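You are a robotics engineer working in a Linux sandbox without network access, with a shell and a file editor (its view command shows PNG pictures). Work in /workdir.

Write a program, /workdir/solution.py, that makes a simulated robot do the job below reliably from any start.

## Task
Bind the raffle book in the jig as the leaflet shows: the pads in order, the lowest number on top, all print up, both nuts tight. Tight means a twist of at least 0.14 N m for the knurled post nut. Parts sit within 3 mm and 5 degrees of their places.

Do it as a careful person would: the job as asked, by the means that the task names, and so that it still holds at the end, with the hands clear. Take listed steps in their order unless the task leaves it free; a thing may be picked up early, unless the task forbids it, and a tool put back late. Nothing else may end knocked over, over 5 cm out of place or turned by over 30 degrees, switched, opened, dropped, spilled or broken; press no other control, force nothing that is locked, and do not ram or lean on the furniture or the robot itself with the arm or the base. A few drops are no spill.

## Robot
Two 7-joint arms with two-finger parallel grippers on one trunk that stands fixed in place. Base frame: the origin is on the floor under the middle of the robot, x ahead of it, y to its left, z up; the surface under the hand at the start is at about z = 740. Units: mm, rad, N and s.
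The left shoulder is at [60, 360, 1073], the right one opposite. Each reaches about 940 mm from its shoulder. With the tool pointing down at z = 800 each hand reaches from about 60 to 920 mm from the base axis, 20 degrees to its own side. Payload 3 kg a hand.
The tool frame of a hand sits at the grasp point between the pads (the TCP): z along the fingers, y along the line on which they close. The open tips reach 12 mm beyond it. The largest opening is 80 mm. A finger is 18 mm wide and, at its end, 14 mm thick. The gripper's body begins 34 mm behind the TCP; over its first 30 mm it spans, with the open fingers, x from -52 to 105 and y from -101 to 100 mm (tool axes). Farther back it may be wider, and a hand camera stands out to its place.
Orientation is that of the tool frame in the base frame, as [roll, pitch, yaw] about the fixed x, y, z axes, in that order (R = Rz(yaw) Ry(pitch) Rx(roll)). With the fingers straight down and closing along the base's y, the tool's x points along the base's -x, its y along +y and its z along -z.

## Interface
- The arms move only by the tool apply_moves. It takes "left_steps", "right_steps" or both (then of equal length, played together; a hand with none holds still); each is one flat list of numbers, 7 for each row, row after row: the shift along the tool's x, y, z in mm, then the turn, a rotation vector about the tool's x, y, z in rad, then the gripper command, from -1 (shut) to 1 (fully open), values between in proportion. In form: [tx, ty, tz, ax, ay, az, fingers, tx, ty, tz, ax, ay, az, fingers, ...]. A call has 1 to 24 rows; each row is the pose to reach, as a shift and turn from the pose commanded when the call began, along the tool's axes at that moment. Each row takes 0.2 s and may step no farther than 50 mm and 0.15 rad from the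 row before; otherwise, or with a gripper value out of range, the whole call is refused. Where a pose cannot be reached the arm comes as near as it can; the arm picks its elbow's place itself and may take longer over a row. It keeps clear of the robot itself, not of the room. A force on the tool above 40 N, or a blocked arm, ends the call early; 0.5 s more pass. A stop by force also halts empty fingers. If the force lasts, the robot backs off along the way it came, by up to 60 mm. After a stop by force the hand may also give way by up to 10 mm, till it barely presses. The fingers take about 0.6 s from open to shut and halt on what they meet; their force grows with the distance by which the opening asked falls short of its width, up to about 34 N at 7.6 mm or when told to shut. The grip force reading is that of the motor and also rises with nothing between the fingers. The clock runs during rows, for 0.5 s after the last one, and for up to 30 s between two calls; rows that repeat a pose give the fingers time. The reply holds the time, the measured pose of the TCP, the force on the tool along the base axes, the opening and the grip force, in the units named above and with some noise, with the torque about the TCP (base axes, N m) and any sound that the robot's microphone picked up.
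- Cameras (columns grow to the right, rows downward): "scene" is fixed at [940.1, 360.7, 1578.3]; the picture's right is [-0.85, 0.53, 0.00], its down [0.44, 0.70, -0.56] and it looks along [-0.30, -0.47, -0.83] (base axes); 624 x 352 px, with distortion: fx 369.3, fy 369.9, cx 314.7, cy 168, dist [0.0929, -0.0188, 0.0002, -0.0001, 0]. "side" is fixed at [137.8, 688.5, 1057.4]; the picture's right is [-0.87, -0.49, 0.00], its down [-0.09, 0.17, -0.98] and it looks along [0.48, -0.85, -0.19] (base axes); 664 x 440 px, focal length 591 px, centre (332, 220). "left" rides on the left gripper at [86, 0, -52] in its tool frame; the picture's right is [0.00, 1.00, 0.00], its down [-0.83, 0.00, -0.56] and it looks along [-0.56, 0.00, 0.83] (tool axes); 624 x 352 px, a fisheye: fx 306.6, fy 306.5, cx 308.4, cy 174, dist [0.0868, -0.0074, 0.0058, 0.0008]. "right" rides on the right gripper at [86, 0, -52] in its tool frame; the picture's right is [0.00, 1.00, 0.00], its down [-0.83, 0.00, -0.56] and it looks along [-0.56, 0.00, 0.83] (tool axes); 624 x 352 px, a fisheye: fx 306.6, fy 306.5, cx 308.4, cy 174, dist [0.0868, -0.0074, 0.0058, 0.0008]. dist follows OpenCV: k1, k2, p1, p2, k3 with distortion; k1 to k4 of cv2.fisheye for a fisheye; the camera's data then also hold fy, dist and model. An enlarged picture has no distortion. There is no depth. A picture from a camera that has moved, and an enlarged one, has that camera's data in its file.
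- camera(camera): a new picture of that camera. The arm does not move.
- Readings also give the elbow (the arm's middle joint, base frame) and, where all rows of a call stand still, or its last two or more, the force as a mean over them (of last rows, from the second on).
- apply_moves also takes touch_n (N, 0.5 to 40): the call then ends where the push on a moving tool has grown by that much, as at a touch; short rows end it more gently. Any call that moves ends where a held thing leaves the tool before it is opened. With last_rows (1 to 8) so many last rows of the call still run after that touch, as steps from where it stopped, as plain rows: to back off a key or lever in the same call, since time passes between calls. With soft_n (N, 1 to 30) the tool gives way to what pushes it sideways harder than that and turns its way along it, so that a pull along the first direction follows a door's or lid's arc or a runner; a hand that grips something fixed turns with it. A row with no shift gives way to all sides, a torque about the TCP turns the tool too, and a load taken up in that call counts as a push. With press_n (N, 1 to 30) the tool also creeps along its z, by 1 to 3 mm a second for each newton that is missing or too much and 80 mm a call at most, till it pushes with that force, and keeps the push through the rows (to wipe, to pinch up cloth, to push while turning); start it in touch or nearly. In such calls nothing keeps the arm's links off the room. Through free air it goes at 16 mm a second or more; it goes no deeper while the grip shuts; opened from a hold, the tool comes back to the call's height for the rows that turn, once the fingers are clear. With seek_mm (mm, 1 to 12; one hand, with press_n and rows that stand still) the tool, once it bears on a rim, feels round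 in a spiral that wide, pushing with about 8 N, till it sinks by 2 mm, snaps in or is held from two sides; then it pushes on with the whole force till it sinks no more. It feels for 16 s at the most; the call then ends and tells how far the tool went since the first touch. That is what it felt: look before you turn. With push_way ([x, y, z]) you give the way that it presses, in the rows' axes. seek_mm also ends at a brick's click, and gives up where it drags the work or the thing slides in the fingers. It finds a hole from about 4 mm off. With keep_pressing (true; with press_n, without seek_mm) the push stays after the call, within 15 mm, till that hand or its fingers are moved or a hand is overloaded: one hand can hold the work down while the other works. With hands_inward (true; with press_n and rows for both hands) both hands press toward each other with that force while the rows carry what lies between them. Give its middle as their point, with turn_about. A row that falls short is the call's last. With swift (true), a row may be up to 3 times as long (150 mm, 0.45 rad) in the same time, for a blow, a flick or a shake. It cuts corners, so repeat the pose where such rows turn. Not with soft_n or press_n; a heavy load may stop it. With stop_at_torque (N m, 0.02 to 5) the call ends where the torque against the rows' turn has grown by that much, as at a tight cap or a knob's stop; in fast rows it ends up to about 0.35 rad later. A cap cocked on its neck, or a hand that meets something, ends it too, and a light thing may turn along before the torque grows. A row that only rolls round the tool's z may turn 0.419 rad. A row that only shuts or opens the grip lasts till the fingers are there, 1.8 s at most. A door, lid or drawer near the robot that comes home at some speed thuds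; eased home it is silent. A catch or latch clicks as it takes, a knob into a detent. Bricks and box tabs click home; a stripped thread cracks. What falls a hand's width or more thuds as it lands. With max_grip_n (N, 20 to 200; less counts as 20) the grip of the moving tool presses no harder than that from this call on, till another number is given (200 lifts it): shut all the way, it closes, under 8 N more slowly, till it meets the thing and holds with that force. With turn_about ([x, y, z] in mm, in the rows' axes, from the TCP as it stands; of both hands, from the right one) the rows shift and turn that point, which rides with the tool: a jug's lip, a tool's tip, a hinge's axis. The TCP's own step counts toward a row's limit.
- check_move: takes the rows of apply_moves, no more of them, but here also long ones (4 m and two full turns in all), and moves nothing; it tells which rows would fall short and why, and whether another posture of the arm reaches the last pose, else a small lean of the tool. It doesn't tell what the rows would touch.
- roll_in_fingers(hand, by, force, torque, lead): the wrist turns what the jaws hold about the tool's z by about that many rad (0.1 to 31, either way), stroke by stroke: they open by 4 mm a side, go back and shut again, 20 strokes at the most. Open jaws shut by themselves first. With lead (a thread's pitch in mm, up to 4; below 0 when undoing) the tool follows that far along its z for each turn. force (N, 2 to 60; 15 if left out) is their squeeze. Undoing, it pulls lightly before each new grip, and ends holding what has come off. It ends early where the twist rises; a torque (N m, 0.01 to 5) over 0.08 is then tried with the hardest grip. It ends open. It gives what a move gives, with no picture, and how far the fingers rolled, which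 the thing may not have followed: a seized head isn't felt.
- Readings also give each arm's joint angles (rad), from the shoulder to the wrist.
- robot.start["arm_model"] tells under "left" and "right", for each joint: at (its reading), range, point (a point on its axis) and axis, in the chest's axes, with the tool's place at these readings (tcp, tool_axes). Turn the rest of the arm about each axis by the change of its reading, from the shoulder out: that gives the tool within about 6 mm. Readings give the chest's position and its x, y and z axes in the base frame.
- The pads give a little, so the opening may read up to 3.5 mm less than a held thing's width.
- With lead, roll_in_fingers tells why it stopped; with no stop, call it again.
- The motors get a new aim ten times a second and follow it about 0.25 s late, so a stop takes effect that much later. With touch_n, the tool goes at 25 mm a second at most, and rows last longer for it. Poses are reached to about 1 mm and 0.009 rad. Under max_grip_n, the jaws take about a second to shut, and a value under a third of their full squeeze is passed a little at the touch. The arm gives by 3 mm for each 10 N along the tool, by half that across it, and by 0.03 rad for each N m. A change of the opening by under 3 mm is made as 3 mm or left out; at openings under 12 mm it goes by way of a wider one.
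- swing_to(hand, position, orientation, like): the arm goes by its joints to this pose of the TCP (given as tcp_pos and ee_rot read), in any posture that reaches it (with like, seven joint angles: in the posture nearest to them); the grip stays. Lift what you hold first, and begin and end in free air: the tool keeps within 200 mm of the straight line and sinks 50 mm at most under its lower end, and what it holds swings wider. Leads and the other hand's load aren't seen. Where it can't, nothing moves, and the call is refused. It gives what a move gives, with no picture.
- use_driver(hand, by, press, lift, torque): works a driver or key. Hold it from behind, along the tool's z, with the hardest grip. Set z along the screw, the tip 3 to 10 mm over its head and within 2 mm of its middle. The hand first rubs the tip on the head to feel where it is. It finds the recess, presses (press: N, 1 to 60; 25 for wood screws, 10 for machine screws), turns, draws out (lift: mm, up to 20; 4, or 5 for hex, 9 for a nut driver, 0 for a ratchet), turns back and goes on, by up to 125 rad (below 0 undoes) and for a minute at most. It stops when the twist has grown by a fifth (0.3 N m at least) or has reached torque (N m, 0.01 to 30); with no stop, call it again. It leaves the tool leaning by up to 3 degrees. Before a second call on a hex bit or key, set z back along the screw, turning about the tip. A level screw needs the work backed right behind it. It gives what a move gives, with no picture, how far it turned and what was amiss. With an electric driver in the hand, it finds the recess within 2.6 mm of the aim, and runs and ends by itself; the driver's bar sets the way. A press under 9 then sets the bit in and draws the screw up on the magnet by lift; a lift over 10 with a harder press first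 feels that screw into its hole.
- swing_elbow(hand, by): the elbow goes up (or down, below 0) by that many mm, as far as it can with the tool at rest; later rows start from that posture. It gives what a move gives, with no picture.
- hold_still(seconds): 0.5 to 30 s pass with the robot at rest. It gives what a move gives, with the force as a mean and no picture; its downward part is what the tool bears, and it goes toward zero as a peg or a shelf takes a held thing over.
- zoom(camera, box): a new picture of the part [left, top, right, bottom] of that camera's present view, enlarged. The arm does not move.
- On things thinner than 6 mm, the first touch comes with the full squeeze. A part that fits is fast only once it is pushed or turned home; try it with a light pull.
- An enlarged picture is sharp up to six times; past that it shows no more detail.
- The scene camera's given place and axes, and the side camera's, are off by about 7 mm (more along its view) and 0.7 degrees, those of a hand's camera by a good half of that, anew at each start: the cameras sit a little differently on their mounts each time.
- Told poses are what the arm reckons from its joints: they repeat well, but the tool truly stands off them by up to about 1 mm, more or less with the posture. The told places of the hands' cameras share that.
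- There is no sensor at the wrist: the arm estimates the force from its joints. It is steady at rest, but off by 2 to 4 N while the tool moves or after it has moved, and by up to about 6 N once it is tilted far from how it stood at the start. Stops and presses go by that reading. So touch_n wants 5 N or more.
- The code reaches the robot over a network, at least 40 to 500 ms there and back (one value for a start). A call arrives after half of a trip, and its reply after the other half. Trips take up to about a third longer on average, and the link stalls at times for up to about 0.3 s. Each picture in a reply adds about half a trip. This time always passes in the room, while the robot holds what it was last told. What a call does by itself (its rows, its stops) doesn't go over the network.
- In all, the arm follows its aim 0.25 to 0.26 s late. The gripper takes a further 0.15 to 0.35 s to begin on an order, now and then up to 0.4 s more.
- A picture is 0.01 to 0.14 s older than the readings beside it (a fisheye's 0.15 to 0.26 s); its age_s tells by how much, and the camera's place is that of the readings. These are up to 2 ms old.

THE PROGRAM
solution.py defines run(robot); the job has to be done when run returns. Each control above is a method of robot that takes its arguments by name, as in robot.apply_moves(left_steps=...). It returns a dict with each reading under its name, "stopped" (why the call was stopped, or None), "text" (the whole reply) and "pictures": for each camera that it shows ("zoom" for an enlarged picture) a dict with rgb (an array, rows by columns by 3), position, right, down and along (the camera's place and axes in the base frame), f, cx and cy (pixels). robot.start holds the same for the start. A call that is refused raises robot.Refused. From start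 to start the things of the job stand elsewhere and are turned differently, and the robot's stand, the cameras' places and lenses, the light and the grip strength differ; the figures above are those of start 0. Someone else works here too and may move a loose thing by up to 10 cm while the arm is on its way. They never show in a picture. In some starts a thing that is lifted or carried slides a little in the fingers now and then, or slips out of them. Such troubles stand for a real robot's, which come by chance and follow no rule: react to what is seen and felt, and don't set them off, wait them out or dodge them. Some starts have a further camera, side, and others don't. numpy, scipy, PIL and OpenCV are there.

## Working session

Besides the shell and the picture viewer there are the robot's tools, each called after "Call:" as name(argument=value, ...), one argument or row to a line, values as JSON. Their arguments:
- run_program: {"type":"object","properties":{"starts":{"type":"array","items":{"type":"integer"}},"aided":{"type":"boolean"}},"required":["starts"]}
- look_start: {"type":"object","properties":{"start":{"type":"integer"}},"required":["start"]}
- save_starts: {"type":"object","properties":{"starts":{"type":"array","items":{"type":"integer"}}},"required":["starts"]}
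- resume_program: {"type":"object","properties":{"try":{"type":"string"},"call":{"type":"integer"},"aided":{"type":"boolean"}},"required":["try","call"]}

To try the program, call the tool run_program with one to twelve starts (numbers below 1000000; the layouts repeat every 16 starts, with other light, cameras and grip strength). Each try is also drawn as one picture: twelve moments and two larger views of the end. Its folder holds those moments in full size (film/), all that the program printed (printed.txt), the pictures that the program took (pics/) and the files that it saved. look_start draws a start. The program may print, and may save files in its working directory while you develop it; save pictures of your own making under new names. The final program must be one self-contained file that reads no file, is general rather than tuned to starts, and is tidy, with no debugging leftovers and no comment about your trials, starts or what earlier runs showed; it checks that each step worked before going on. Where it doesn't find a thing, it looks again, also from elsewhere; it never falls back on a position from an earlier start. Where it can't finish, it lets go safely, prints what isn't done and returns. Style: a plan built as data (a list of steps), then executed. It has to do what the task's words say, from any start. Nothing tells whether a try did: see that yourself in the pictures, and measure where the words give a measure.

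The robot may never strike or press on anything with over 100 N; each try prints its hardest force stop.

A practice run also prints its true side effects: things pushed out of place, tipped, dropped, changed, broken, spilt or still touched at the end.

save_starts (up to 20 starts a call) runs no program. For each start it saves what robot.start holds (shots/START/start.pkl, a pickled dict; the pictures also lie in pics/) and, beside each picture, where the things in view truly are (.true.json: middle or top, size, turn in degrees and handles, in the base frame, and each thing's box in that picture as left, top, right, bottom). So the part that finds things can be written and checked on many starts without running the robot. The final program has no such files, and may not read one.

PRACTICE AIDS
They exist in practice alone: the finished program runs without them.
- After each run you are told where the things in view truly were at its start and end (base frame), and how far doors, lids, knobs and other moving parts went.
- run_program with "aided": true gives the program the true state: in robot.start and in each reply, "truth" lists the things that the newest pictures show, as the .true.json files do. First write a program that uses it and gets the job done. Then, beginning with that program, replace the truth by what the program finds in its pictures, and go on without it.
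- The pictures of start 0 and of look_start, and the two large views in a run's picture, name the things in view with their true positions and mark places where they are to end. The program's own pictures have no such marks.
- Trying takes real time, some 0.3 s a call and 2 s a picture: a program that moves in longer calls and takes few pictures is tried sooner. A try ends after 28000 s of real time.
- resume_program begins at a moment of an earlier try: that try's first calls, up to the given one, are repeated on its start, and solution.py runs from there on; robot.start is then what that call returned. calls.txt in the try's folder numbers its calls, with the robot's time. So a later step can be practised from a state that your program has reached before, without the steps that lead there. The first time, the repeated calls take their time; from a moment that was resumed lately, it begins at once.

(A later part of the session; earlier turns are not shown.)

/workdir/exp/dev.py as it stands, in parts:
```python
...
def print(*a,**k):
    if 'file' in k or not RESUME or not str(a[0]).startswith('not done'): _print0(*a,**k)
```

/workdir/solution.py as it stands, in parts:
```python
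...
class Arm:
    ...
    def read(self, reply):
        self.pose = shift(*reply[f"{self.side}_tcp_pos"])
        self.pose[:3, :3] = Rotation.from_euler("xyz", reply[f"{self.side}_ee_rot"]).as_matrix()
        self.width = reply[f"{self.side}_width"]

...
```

View /workdir/v/a.png

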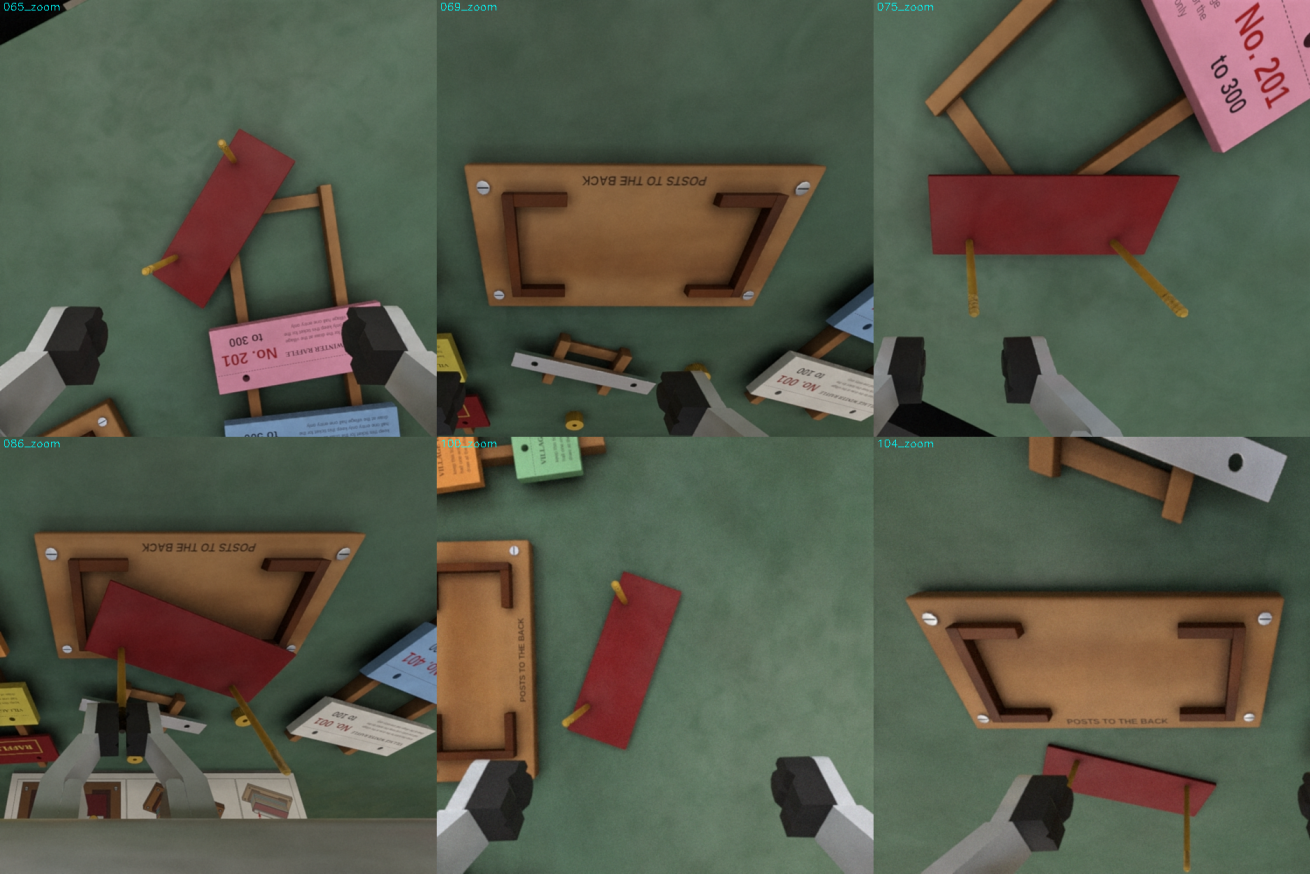

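Call:
run_program(
  starts=[148,149,150,151,152,153,154,155,156,157,158,159],
)

```text
start 148: the program ran to its end; ended at 1033 s after 610 calls; force stops 0; side effects: none; picture: runs/039_start148/film.png
truly, at the start (base frame, mm): back board with posts middle [567.0, -17.0, 782.0], turned -114.0 degrees; orange ticket pad middle [581.0, -365.0, 756.0], turned -70.0 degrees; blue ticket pad middle [776.0, 140.0, 756.0], turned -97.0 degrees; green ticket pad middle [498.0, -392.0, 756.0], turned -71.0 degrees; pink ticket pad middle [689.0, 148.0, 756.0], turned -94.0 degrees; yellow ticket pad middle [663.0, -338.0, 756.0], turned -74.0 degrees; white ticket pad middle [862.0, 132.0, 756.0], turned -94.0 degrees; lettered cover board middle [746.0, -310.0, 754.0], turned -72.0 degrees; clamp strip middle [797.0, -105.0, 754.0], turned -100.0 degrees; knurled post nut middle [865.0, -52.0, 746.0], turned -105.0 degrees; knurled post nut middle [751.0, 5.0, 746.0], turned -24.0 degrees; pad rest middle [621.0, -352.0, 746.0], turned -72.0 degrees; strip rest middle [797.0, -105.0, 746.0], turned -100.0 degrees; pad rest middle [732.0, 144.0, 746.0], turned -95.0 degrees; leaflet middle [1028.0, -120.0, 873.0], turned -90.0 degrees
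truly, at the end (base frame, mm): back board with posts middle [655.0, -120.0, 789.0], turned -90.0 degrees; orange ticket pad middle [655.0, -120.0, 760.0], turned -90.0 degrees; blue ticket pad middle [655.0, -120.0, 767.0], turned -90.0 degrees; green ticket pad middle [655.0, -121.0, 775.0], turned -91.0 degrees; pink ticket pad middle [655.0, -120.0, 783.0], turned -90.0 degrees; yellow ticket pad middle [655.0, -120.0, 791.0], turned -91.0 degrees; white ticket pad middle [655.0, -120.0, 799.0], turned -90.0 degrees; lettered cover board middle [655.0, -120.0, 805.0], turned -91.0 degrees; clamp strip middle [673.0, -121.0, 809.0], turned -90.0 degrees; knurled post nut middle [672.0, -170.0, 818.0], turned -30.0 degrees; knurled post nut middle [673.0, -70.0, 818.0], turned -129.0 degrees; pad rest middle [621.0, -352.0, 746.0], turned -72.0 degrees

start 149: the program ran to its end; ended at 1117 s after 619 calls; force stops 0; side effects: none; picture: runs/039_start149/film.png
truly, at the start (base frame, mm): back board with posts middle [537.0, 13.0, 789.0], turned 143.0 degrees; orange ticket pad middle [546.0, -288.0, 756.0], turned -85.0 degrees; blue ticket pad middle [655.0, 205.0, 756.0], turned -94.0 degrees; green ticket pad middle [459.0, -294.0, 756.0], turned -86.0 degrees; pink ticket pad middle [568.0, 208.0, 756.0], turned -90.0 degrees; yellow ticket pad middle [633.0, -283.0, 756.0], turned -89.0 degrees; white ticket pad middle [742.0, 203.0, 756.0], turned -91.0 degrees; lettered cover board middle [720.0, -278.0, 754.0], turned -87.0 degrees; clamp strip middle [755.0, -92.0, 754.0], turned -56.0 degrees; knurled post nut middle [657.0, 100.0, 746.0], turned 67.0 degrees; pad rest middle [611.0, 207.0, 746.0], turned -92.0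 degrees; pad rest middle [589.0, -286.0, 746.0], turned -87.0 degrees; strip rest middle [755.0, -92.0, 746.0], turned -56.0 degrees
truly, at the end (base frame, mm): back board with posts middle [605.0, -20.0, 789.0], turned -90.0 degrees; orange ticket pad middle [606.0, -21.0, 760.0], turned -90.0 degrees; blue ticket pad middle [605.0, -20.0, 767.0], turned -91.0 degrees; green ticket pad middle [605.0, -20.0, 775.0], turned -91.0 degrees; pink ticket pad middle [605.0, -20.0, 783.0], turned -90.0 degrees; yellow ticket pad middle [605.0, -20.0, 791.0], turned -91.0 degrees; white ticket pad middle [605.0, -19.0, 799.0], turned -90.0 degrees; lettered cover board middle [605.0, -20.0, 805.0], turned -91.0 degrees; clamp strip middle [623.0, -20.0, 810.0], turned -90.0 degrees; knurled post nut middle [622.0, -70.0, 818.0], turned -142.0 degrees; knurled post nut middle [623.0, 30.0, 818.0], turned 39.0 degrees; pad rest middle [589.0, -286.0, 746.0], turned -87.0 degrees; pad rest middle [611.0, 207.0, 746.0], turned -92.0 degrees
thread the orange pad on the posts: the part slipped out of the fingers
put a nut on the right post: the nut no longer lies where it was seen

start 150: the program ran to its end; ended at 1041 s after 627 calls; force stops 0; side effects: none; picture: runs/039_start150/film.png
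truly, at the start (base frame, mm): back board with posts middle [545.0, -47.0, 784.0], turned -39.0 degrees; orange ticket pad middle [674.0, -405.0, 756.0], turned -73.0 degrees; blue ticket pad middle [773.0, 97.0, 756.0], turned -95.0 degrees; green ticket pad middle [590.0, -428.0, 756.0], turned -73.0 degrees; pink ticket pad middle [686.0, 101.0, 756.0], turned -91.0 degrees; yellow ticket pad middle [758.0, -382.0, 756.0], turned -76.0 degrees; white ticket pad middle [860.0, 93.0, 756.0], turned -92.0 degrees; lettered cover board middle [842.0, -359.0, 754.0], turned -74.0 degrees; clamp strip middle [834.0, -157.0, 754.0], turned -87.0 degrees; knurled post nut middle [572.0, -269.0, 746.0], turned -3.0 degrees; knurled post nut middle [688.0, -13.0, 746.0], turned -68.0 degrees; pad rest middle [715.0, -394.0, 746.0], turned -74.0 degrees; pad rest middle [729.0, 99.0, 746.0], turned -93.0 degrees; strip rest middle [834.0, -157.0, 746.0], turned -87.0 degrees
truly, at the end (base frame, mm): back board with posts middle [655.0, -171.0, 789.0], turned -90.0 degrees; orange ticket pad middle [655.0, -171.0, 760.0], turned -90.0 degrees; blue ticket pad middle [654.0, -171.0, 767.0], turned -90.0 degrees; green ticket pad middle [655.0, -171.0, 775.0], turned -90.0 degrees; pink ticket pad middle [655.0, -170.0, 783.0], turned -91.0 degrees; yellow ticket pad middle [656.0, -170.0, 791.0], turned -91.0 degrees; white ticket pad middle [655.0, -170.0, 799.0], turned -90.0 degrees; lettered cover board middle [654.0, -171.0, 805.0], turned -90.0 degrees; clamp strip middle [672.0, -171.0, 809.0], turned -91.0 degrees; knurled post nut middle [672.0, -221.0, 818.0], turned -160.0 degrees; knurled post nut middle [673.0, -121.0, 818.0], turned 179.0 degrees; pad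 rest middle [715.0, -394.0, 746.0], turned -74.0 degrees

start 151: the program ran to its end; ended at 1013 s after 566 calls; force stops 0; side effects: none; picture: runs/039_start151/film.png
truly, at the start (base frame, mm): back board with posts middle [472.0, -93.0, 777.0], turned -94.0 degrees; orange ticket pad middle [547.0, -331.0, 756.0], turned -90.0 degrees; blue ticket pad middle [693.0, 140.0, 756.0], turned -84.0 degrees; green ticket pad middle [460.0, -330.0, 756.0], turned -90.0 degrees; pink ticket pad middle [607.0, 128.0, 756.0], turned -80.0 degrees; yellow ticket pad middle [634.0, -333.0, 756.0], turned -93.0 degrees; white ticket pad middle [779.0, 152.0, 756.0], turned -81.0 degrees; lettered cover board middle [721.0, -334.0, 754.0], turned -91.0 degrees; clamp strip middle [763.0, -129.0, 754.0], turned -80.0 degrees; knurled post nut middle [707.0, -208.0, 746.0], turned 25.0 degrees; knurled post nut middle [481.0, -211.0, 746.0], turned 176.0 degrees; pad rest middle [649.0, 134.0, 746.0], turned -82.0 degrees; pad rest middle [590.0, -332.0, 746.0], turned -91.0 degrees; strip rest middle [763.0, -129.0, 746.0], turned -80.0 degrees
truly, at the end (base frame, mm): back board with posts middle [605.0, -120.0, 789.0], turned -90.0 degrees; orange ticket pad middle [605.0, -120.0, 760.0], turned -90.0 degrees; blue ticket pad middle [606.0, -119.0, 768.0], turned -90.0 degrees; green ticket pad middle [605.0, -119.0, 775.0], turned -90.0 degrees; pink ticket pad middle [605.0, -119.0, 783.0], turned -90.0 degrees; yellow ticket pad middle [605.0, -120.0, 791.0], turned -90.0 degrees; white ticket pad middle [605.0, -120.0, 799.0], turned -90.0 degrees; lettered cover board middle [605.0, -120.0, 805.0], turned -90.0 degrees; clamp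 strip middle [623.0, -120.0, 809.0], turned -90.0 degrees; knurled post nut middle [623.0, -70.0, 818.0], turned -42.0 degrees; knurled post nut middle [622.0, -170.0, 818.0], turned -24.0 degrees; pad rest middle [590.0, -332.0, 746.0], turned -91.0 degrees

start 152: the program ran to its end; ended at 1090 s after 615 calls; force stops 0; side effects: none; picture: runs/039_start152/film.png
truly, at the start (base frame, mm): back board with posts middle [480.0, -4.0, 783.0], turned 25.0 degrees; orange ticket pad middle [609.0, -377.0, 756.0], turned -69.0 degrees; blue ticket pad middle [697.0, 205.0, 756.0], turned -112.0 degrees; green ticket pad middle [527.0, -406.0, 756.0], turned -69.0 degrees; pink ticket pad middle [615.0, 234.0, 756.0], turned -108.0 degrees; yellow ticket pad middle [691.0, -347.0, 756.0], turned -72.0 degrees; white ticket pad middle [779.0, 176.0, 756.0], turned -109.0 degrees; lettered cover board middle [773.0, -318.0, 754.0], turned -70.0 degrees; clamp strip middle [736.0, -122.0, 754.0], turned -78.0 degrees; knurled post nut middle [685.0, 47.0, 746.0], turned -22.0 degrees; knurled post nut middle [594.0, 78.0, 746.0], turned -7.0 degrees; strip rest middle [736.0, -122.0, 746.0], turned -78.0 degrees; pad rest middle [655.0, 220.0, 746.0], turned -110.0 degrees; pad rest middle [649.0, -362.0, 746.0], turned -70.0 degrees; leaflet middle [974.0, -70.0, 873.0], turned -90.0 degrees
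truly, at the end (base frame, mm): back board with posts middle [605.0, -70.0, 789.0], turned -90.0 degrees; orange ticket pad middle [605.0, -70.0, 760.0], turned -90.0 degrees; blue ticket pad middle [605.0, -70.0, 767.0], turned -90.0 degrees; green ticket pad middle [604.0, -71.0, 775.0], turned -90.0 degrees; pink ticket pad middle [605.0, -70.0, 783.0], turned -90.0 degrees; yellow ticket pad middle [605.0, -70.0, 791.0], turned -90.0 degrees; white ticket pad middle [605.0, -70.0, 799.0], turned -90.0 degrees; lettered cover board middle [605.0, -70.0, 805.0], turned -91.0 degrees; clamp strip middle [623.0, -71.0, 809.0], turned -90.0 degrees; knurled post nut middle [622.0, -121.0, 818.0], turned 126.0 degrees; knurled post nut middle [623.0, -21.0, 818.0], turned -115.0 degrees; pad rest middle [649.0, -362.0, 746.0], turned -70.0 degrees; pad rest middle [655.0, 220.0, 746.0], turned -110.0 degrees
thread the orange pad on the posts: the part slipped out of the fingers
thread the white pad on the posts: the part slipped out of the fingers

start 153: the program ran to its end; ended at 934 s after 582 calls; force stops 0; side effects: none; picture: runs/039_start153/film.png
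truly, at the start (base frame, mm): back board with posts middle [518.0, 124.0, 789.0], turned 45.0 degrees; orange ticket pad middle [534.0, -350.0, 756.0], turned -77.0 degrees; blue ticket pad middle [717.0, 121.0, 756.0], turned -104.0 degrees; green ticket pad middle [449.0, -367.0, 756.0], turned -78.0 degrees; pink ticket pad middle [632.0, 139.0, 756.0], turned -101.0 degrees; yellow ticket pad middle [620.0, -333.0, 756.0], turned -81.0 degrees; white ticket pad middle [802.0, 103.0, 756.0], turned -101.0 degrees; lettered cover board middle [705.0, -316.0, 754.0], turned -79.0 degrees; clamp strip middle [766.0, -62.0, 754.0], turned -73.0 degrees; knurled post nut middle [484.0, -152.0, 746.0], turned -130.0 degrees; knurled post nut middle [688.0, -14.0, 746.0], turned 124.0 degrees; pad rest middle [674.0, 130.0, 746.0], turned -102.0 degrees; pad rest middle [577.0, -342.0, 746.0], turned -79.0 degrees; strip rest middle [766.0, -62.0, 746.0], turned -73.0 degrees
truly, at the end (base frame, mm): back board with posts middle [605.0, -121.0, 789.0], turned -90.0 degrees; orange ticket pad middle [605.0, -120.0, 760.0], turned -90.0 degrees; blue ticket pad middle [606.0, -120.0, 767.0], turned -90.0 degrees; green ticket pad middle [605.0, -121.0, 775.0], turned -90.0 degrees; pink ticket pad middle [605.0, -121.0, 783.0], turned -90.0 degrees; yellow ticket pad middle [604.0, -121.0, 791.0], turned -90.0 degrees; white ticket pad middle [605.0, -120.0, 799.0], turned -90.0 degrees; lettered cover board middle [605.0, -121.0, 805.0], turned -90.0 degrees; clamp strip middle [623.0, -121.0, 809.0], turned -90.0 degrees; knurled post nut middle [623.0, -71.0, 818.0], turned 148.0 degrees; knurled post nut middle [622.0, -171.0, 818.0], turned -12.0 degrees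; pad rest middle [576.0, -342.0, 746.0], turned -79.0 degrees

start 154: the program ran to its end; ended at 1171 s after 599 calls; force stops 0; side effects: none; picture: runs/039_start154/film.png
truly, at the start (base frame, mm): back board with posts middle [424.0, 308.0, 785.0], turned 174.0 degrees; orange ticket pad middle [523.0, -290.0, 756.0], turned -92.0 degrees; blue ticket pad middle [683.0, 238.0, 756.0], turned -100.0 degrees; green ticket pad middle [436.0, -284.0, 756.0], turned -93.0 degrees; pink ticket pad middle [597.0, 251.0, 756.0], turned -97.0 degrees; yellow ticket pad middle [610.0, -296.0, 756.0], turned -96.0 degrees; white ticket pad middle [769.0, 226.0, 756.0], turned -97.0 degrees; lettered cover board middle [696.0, -301.0, 754.0], turned -94.0 degrees; clamp strip middle [754.0, -87.0, 754.0], turned -63.0 degrees; knurled post nut middle [816.0, 27.0, 746.0], turned -50.0 degrees; knurled post nut middle [706.0, 44.0, 746.0], turned 87.0 degrees; pad rest middle [639.0, 244.0, 746.0], turned -98.0 degrees; pad rest middle [566.0, -293.0, 746.0], turned -94.0 degrees; strip rest middle [754.0, -87.0, 746.0], turned -63.0 degrees; leaflet middle [976.0, -51.0, 873.0], turned -91.0 degrees
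truly, at the end (base frame, mm): back board with posts middle [605.0, -19.0, 789.0], turned -90.0 degrees; orange ticket pad middle [605.0, -19.0, 760.0], turned -90.0 degrees; blue ticket pad middle [605.0, -20.0, 768.0], turned -91.0 degrees; green ticket pad middle [604.0, -20.0, 775.0], turned -91.0 degrees; pink ticket pad middle [605.0, -19.0, 783.0], turned -90.0 degrees; yellow ticket pad middle [605.0, -19.0, 791.0], turned -90.0 degrees; white ticket pad middle [605.0, -20.0, 799.0], turned -91.0 degrees; lettered cover board middle [604.0, -19.0, 805.0], turned -90.0 degrees; clamp strip middle [622.0, -20.0, 809.0], turned -90.0 degrees; knurled post nut middle [622.0, -70.0, 818.0], turned 26.0 degrees; knurled post nut middle [622.0, 30.0, 818.0], turned 29.0 degrees; pad rest middle [566.0, -293.0, 746.0], turned -94.0 degrees; pad rest middle [639.0, 244.0, 746.0], turned -98.0 degrees

start 155: the program ran to its end; ended at 1072 s after 662 calls; force stops 0; side effects: none; picture: runs/039_start155/film.png
truly, at the start (base frame, mm): back board with posts middle [493.0, 276.0, 787.0], turned -53.0 degrees; orange ticket pad middle [628.0, -252.0, 756.0], turned -93.0 degrees; blue ticket pad middle [724.0, 208.0, 756.0], turned -105.0 degrees; green ticket pad middle [542.0, -245.0, 756.0], turned -94.0 degrees; pink ticket pad middle [639.0, 227.0, 756.0], turned -101.0 degrees; yellow ticket pad middle [715.0, -260.0, 756.0], turned -97.0 degrees; white ticket pad middle [809.0, 189.0, 756.0], turned -102.0 degrees; lettered cover board middle [802.0, -267.0, 754.0], turned -95.0 degrees; clamp strip middle [756.0, -90.0, 754.0], turned -88.0 degrees; knurled post nut middle [782.0, 26.0, 746.0], turned -137.0 degrees;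 knurled post nut middle [564.0, -100.0, 746.0], turned 174.0 degrees; pad rest middle [671.0, -256.0, 746.0], turned -95.0 degrees; strip rest middle [756.0, -90.0, 746.0], turned -88.0 degrees; pad rest middle [681.0, 217.0, 746.0], turned -103.0 degrees; leaflet middle [1024.0, -20.0, 873.0], turned -90.0 degrees
truly, at the end (base frame, mm): back board with posts middle [655.0, -21.0, 789.0], turned -90.0 degrees; orange ticket pad middle [655.0, -21.0, 760.0], turned -91.0 degrees; blue ticket pad middle [655.0, -21.0, 768.0], turned -91.0 degrees; green ticket pad middle [655.0, -21.0, 775.0], turned -91.0 degrees; pink ticket pad middle [654.0, -21.0, 783.0], turned -91.0 degrees; yellow ticket pad middle [654.0, -21.0, 791.0], turned -90.0 degrees; white ticket pad middle [655.0, -21.0, 799.0], turned -90.0 degrees; lettered cover board middle [655.0, -20.0, 805.0], turned -91.0 degrees; clamp strip middle [672.0, -21.0, 809.0], turned -90.0 degrees; knurled post nut middle [673.0, 29.0, 818.0], turned 19.0 degrees; knurled post nut middle [672.0, -71.0, 818.0], turned 14.0 degrees; pad rest middle [671.0, -256.0, 746.0], turned -95.0 degrees; pad rest middle [684.0, 217.0, 746.0], turned -103.0 degrees

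start 156: the program ran to its end; ended at 928 s after 598 calls; force stops 0; side effects: none; picture: runs/039_start156/film.png
truly, at the start (base frame, mm): back board with posts middle [676.0, 62.0, 785.0], turned -98.0 degrees; orange ticket pad middle [634.0, -243.0, 756.0], turned -83.0 degrees; blue ticket pad middle [599.0, 290.0, 756.0], turned -112.0 degrees; green ticket pad middle [548.0, -252.0, 756.0], turned -83.0 degrees; pink ticket pad middle [518.0, 320.0, 756.0], turned -109.0 degrees; yellow ticket pad middle [721.0, -234.0, 756.0], turned -86.0 degrees; white ticket pad middle [681.0, 259.0, 756.0], turned -109.0 degrees; lettered cover board middle [807.0, -225.0, 754.0], turned -84.0 degrees; clamp strip middle [741.0, 17.0, 754.0], turned -89.0 degrees; knurled post nut middle [789.0, -101.0, 746.0], turned -70.0 degrees; knurled post nut middle [499.0, 137.0, 746.0], turned -79.0 degrees; pad rest middle [558.0, 305.0, 746.0], turned -110.0 degrees; pad rest middle [677.0, -238.0, 746.0], turned -84.0 degrees; strip rest middle [741.0, 17.0, 746.0], turned -89.0 degrees
truly, at the end (base frame, mm): back board with posts middle [605.0, 30.0, 789.0], turned -90.0 degrees; orange ticket pad middle [605.0, 29.0, 760.0], turned -90.0 degrees; blue ticket pad middle [605.0, 30.0, 767.0], turned -90.0 degrees; green ticket pad middle [606.0, 30.0, 775.0], turned -90.0 degrees; pink ticket pad middle [606.0, 30.0, 783.0], turned -90.0 degrees; yellow ticket pad middle [605.0, 30.0, 791.0], turned -90.0 degrees; white ticket pad middle [606.0, 30.0, 799.0], turned -90.0 degrees; lettered cover board middle [605.0, 30.0, 805.0], turned -91.0 degrees; clamp strip middle [622.0, 30.0, 809.0], turned -91.0 degrees; knurled post nut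 middle [622.0, -20.0, 818.0], turned 113.0 degrees; knurled post nut middle [623.0, 80.0, 818.0], turned 163.0 degrees; pad rest middle [558.0, 305.0, 746.0], turned -110.0 degrees; pad rest middle [677.0, -238.0, 746.0], turned -84.0 degrees

start 157: the program ran to its end; ended at 972 s after 600 calls; force stops 0; side effects: none; picture: runs/039_start157/film.png
truly, at the start (base frame, mm): back board with posts middle [457.0, 145.0, 788.0], turned 121.0 degrees; orange ticket pad middle [628.0, -343.0, 756.0], turned -83.0 degrees; blue ticket pad middle [670.0, 129.0, 756.0], turned -112.0 degrees; green ticket pad middle [541.0, -351.0, 756.0], turned -83.0 degrees; pink ticket pad middle [589.0, 159.0, 756.0], turned -108.0 degrees; yellow ticket pad middle [714.0, -334.0, 756.0], turned -86.0 degrees; white ticket pad middle [752.0, 100.0, 756.0], turned -109.0 degrees; lettered cover board middle [801.0, -326.0, 754.0], turned -84.0 degrees; clamp strip middle [730.0, -144.0, 754.0], turned -108.0 degrees; knurled post nut middle [825.0, -150.0, 746.0], turned -31.0 degrees; knurled post nut middle [743.0, -30.0, 746.0], turned -114.0 degrees; pad rest middle [629.0, 144.0, 746.0], turned -110.0 degrees; strip rest middle [730.0, -144.0, 746.0], turned -108.0 degrees; pad rest middle [670.0, -339.0, 746.0], turned -84.0 degrees; leaflet middle [974.0, -120.0, 873.0], turned -90.0 degrees
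truly, at the end (base frame, mm): back board with posts middle [605.0, -120.0, 789.0], turned -90.0 degrees; orange ticket pad middle [605.0, -120.0, 760.0], turned -90.0 degrees; blue ticket pad middle [605.0, -120.0, 767.0], turned -91.0 degrees; green ticket pad middle [605.0, -120.0, 775.0], turned -91.0 degrees; pink ticket pad middle [605.0, -120.0, 783.0], turned -90.0 degrees; yellow ticket pad middle [605.0, -121.0, 791.0], turned -90.0 degrees; white ticket pad middle [605.0, -120.0, 799.0], turned -90.0 degrees; lettered cover board middle [605.0, -120.0, 805.0], turned -91.0 degrees; clamp strip middle [623.0, -121.0, 809.0], turned -91.0 degrees; knurled post nut middle [622.0, -170.0, 818.0], turned 79.0 degrees; knurled post nut middle [623.0, -70.0, 818.0], turned 133.0 degrees; pad rest middle [670.0, -339.0, 746.0], turned -84.0 degrees

start 158: the program ran to its end; ended at 1149 s after 618 calls; force stops 0; side effects: none; picture: runs/039_start158/film.png
truly, at the start (base frame, mm): back board with posts middle [473.0, -144.0, 783.0], turned 155.0 degrees; orange ticket pad middle [576.0, -347.0, 756.0], turned -112.0 degrees; blue ticket pad middle [712.0, 161.0, 756.0], turned -101.0 degrees; green ticket pad middle [496.0, -312.0, 756.0], turned -112.0 degrees; pink ticket pad middle [626.0, 174.0, 756.0], turned -97.0 degrees; yellow ticket pad middle [656.0, -381.0, 756.0], turned -115.0 degrees; white ticket pad middle [798.0, 148.0, 756.0], turned -98.0 degrees; lettered cover board middle [735.0, -416.0, 754.0], turned -113.0 degrees; clamp strip middle [722.0, -35.0, 754.0], turned -106.0 degrees; knurled post nut middle [432.0, -35.0, 746.0], turned -76.0 degrees; knurled post nut middle [606.0, -196.0, 746.0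], turned -121.0 degrees; pad rest middle [668.0, 167.0, 746.0], turned -99.0 degrees; pad rest middle [615.0, -364.0, 746.0], turned -113.0 degrees; strip rest middle [722.0, -35.0, 746.0], turned -106.0 degrees
truly, at the end (base frame, mm): back board with posts middle [605.0, -70.0, 789.0], turned -90.0 degrees; orange ticket pad middle [605.0, -71.0, 760.0], turned -91.0 degrees; blue ticket pad middle [605.0, -70.0, 768.0], turned -91.0 degrees; green ticket pad middle [605.0, -70.0, 775.0], turned -91.0 degrees; pink ticket pad middle [605.0, -70.0, 783.0], turned -91.0 degrees; yellow ticket pad middle [605.0, -70.0, 791.0], turned -91.0 degrees; white ticket pad middle [605.0, -69.0, 799.0], turned -91.0 degrees; lettered cover board middle [604.0, -70.0, 805.0], turned -90.0 degrees; clamp strip middle [622.0, -70.0, 809.0], turned -90.0 degrees; knurled post nut middle [622.0, -120.0, 818.0], turned 83.0 degrees; knurled post nut middle [623.0, -20.0, 818.0], turned 107.0 degrees; pad rest middle [615.0, -364.0, 746.0], turned -113.0 degrees

start 159: the program ran to its end; ended at 1038 s after 613 calls; force stops 0; side effects: none; picture: runs/039_start159/film.png
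truly, at the start (base frame, mm): back board with posts middle [465.0, -98.0, 777.0], turned -4.0 degrees; orange ticket pad middle [623.0, -408.0, 756.0], turned -108.0 degrees; blue ticket pad middle [662.0, 132.0, 756.0], turned -77.0 degrees; green ticket pad middle [541.0, -379.0, 756.0], turned -109.0 degrees; pink ticket pad middle [578.0, 110.0, 756.0], turned -74.0 degrees; yellow ticket pad middle [705.0, -438.0, 756.0], turned -112.0 degrees; white ticket pad middle [746.0, 154.0, 756.0], turned -74.0 degrees; lettered cover board middle [786.0, -467.0, 754.0], turned -110.0 degrees; clamp strip middle [786.0, -173.0, 754.0], turned -108.0 degrees; knurled post nut middle [835.0, -272.0, 746.0], turned 105.0 degrees; knurled post nut middle [698.0, -149.0, 746.0], turned -73.0 degrees; pad rest middle [663.0, -423.0, 746.0], turned -110.0 degrees; pad rest middle [619.0, 121.0, 746.0], turned -75.0 degrees; strip rest middle [786.0, -173.0, 746.0], turned -108.0 degrees; leaflet middle [974.0, -170.0, 873.0], turned -90.0 degrees
truly, at the end (base frame, mm): back board with posts middle [605.0, -170.0, 789.0], turned -90.0 degrees; orange ticket pad middle [605.0, -171.0, 760.0], turned -91.0 degrees; blue ticket pad middle [605.0, -170.0, 767.0], turned -90.0 degrees; green ticket pad middle [604.0, -171.0, 775.0], turned -91.0 degrees; pink ticket pad middle [604.0, -170.0, 783.0], turned -91.0 degrees; yellow ticket pad middle [605.0, -171.0, 791.0], turned -90.0 degrees; white ticket pad middle [605.0, -170.0, 799.0], turned -90.0 degrees; lettered cover board middle [605.0, -170.0, 805.0], turned -90.0 degrees; clamp strip middle [622.0, -171.0, 810.0], turned -90.0 degrees; knurled post nut middle [622.0, -221.0, 818.0], turned -107.0 degrees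; knurled post nut middle [623.0, -121.0, 818.0], turned 92.0 degrees; pad rest middle [663.0, -423.0, 746.0], turned -110.0 degrees
put a nut on the right post: the nut no longer lies where it was seen
```

```bash
cd /workdir && ls -l solution.py && wc -l solution.py && python -c "import ast;ast.parse(open('solution.py').read());print('parses')" && grep -nE "open\(|truth|pickle|np\.load|imread|imwrite" solution.py; ls -dt */ | head; ls -lt --time-style=full-iso | head -12
```

```text
-rw-r--r-- 1 agent agent 72089 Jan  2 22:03 solution.py
1622 solution.py
parses
980:def pushed_open(widths):
1562:            if np.diff(widths).max() > TWITCH and pushed_open(self.stroke(arm, FULL_GRIP, PULL_UP)):
runs/
src_old4/
exp/
src/
v/
src_old3/
src_old2/
src_old1/
shots/
pics/
total 280
drwxr-xr-x 112 agent agent  4096 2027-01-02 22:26:34.998259701 +0000 runs
drwxr-xr-x   2 agent agent  4096 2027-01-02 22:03:42.341830160 +0000 src_old4
-rw-r--r--   1 agent agent 72089 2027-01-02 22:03:42.244111765 +0000 solution.py
-rw-r--r--   1 agent agent   210 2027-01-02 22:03:20.330208727 +0000 t44.py
-rw-r--r--   1 agent agent   574 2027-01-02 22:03:05.498208185 +0000 t43.py
-rw-r--r--   1 agent agent   977 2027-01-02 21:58:54.906199026 +0000 t42.py
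-rw-r--r--   1 agent agent   869 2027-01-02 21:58:15.158678961 +0000 t41.py
-rw-r--r--   1 agent agent  1486 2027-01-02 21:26:28.110853690 +0000 t32.py
-rw-r--r--   1 agent agent   958 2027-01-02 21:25:43.822610900 +0000 t40.py
-rw-r--r--   1 agent agent   766 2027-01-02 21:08:07.986267063 +0000 t31.py
-rw-r--r--   1 agent agent   534 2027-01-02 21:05:52.106082697 +0000 jigfits.py
```

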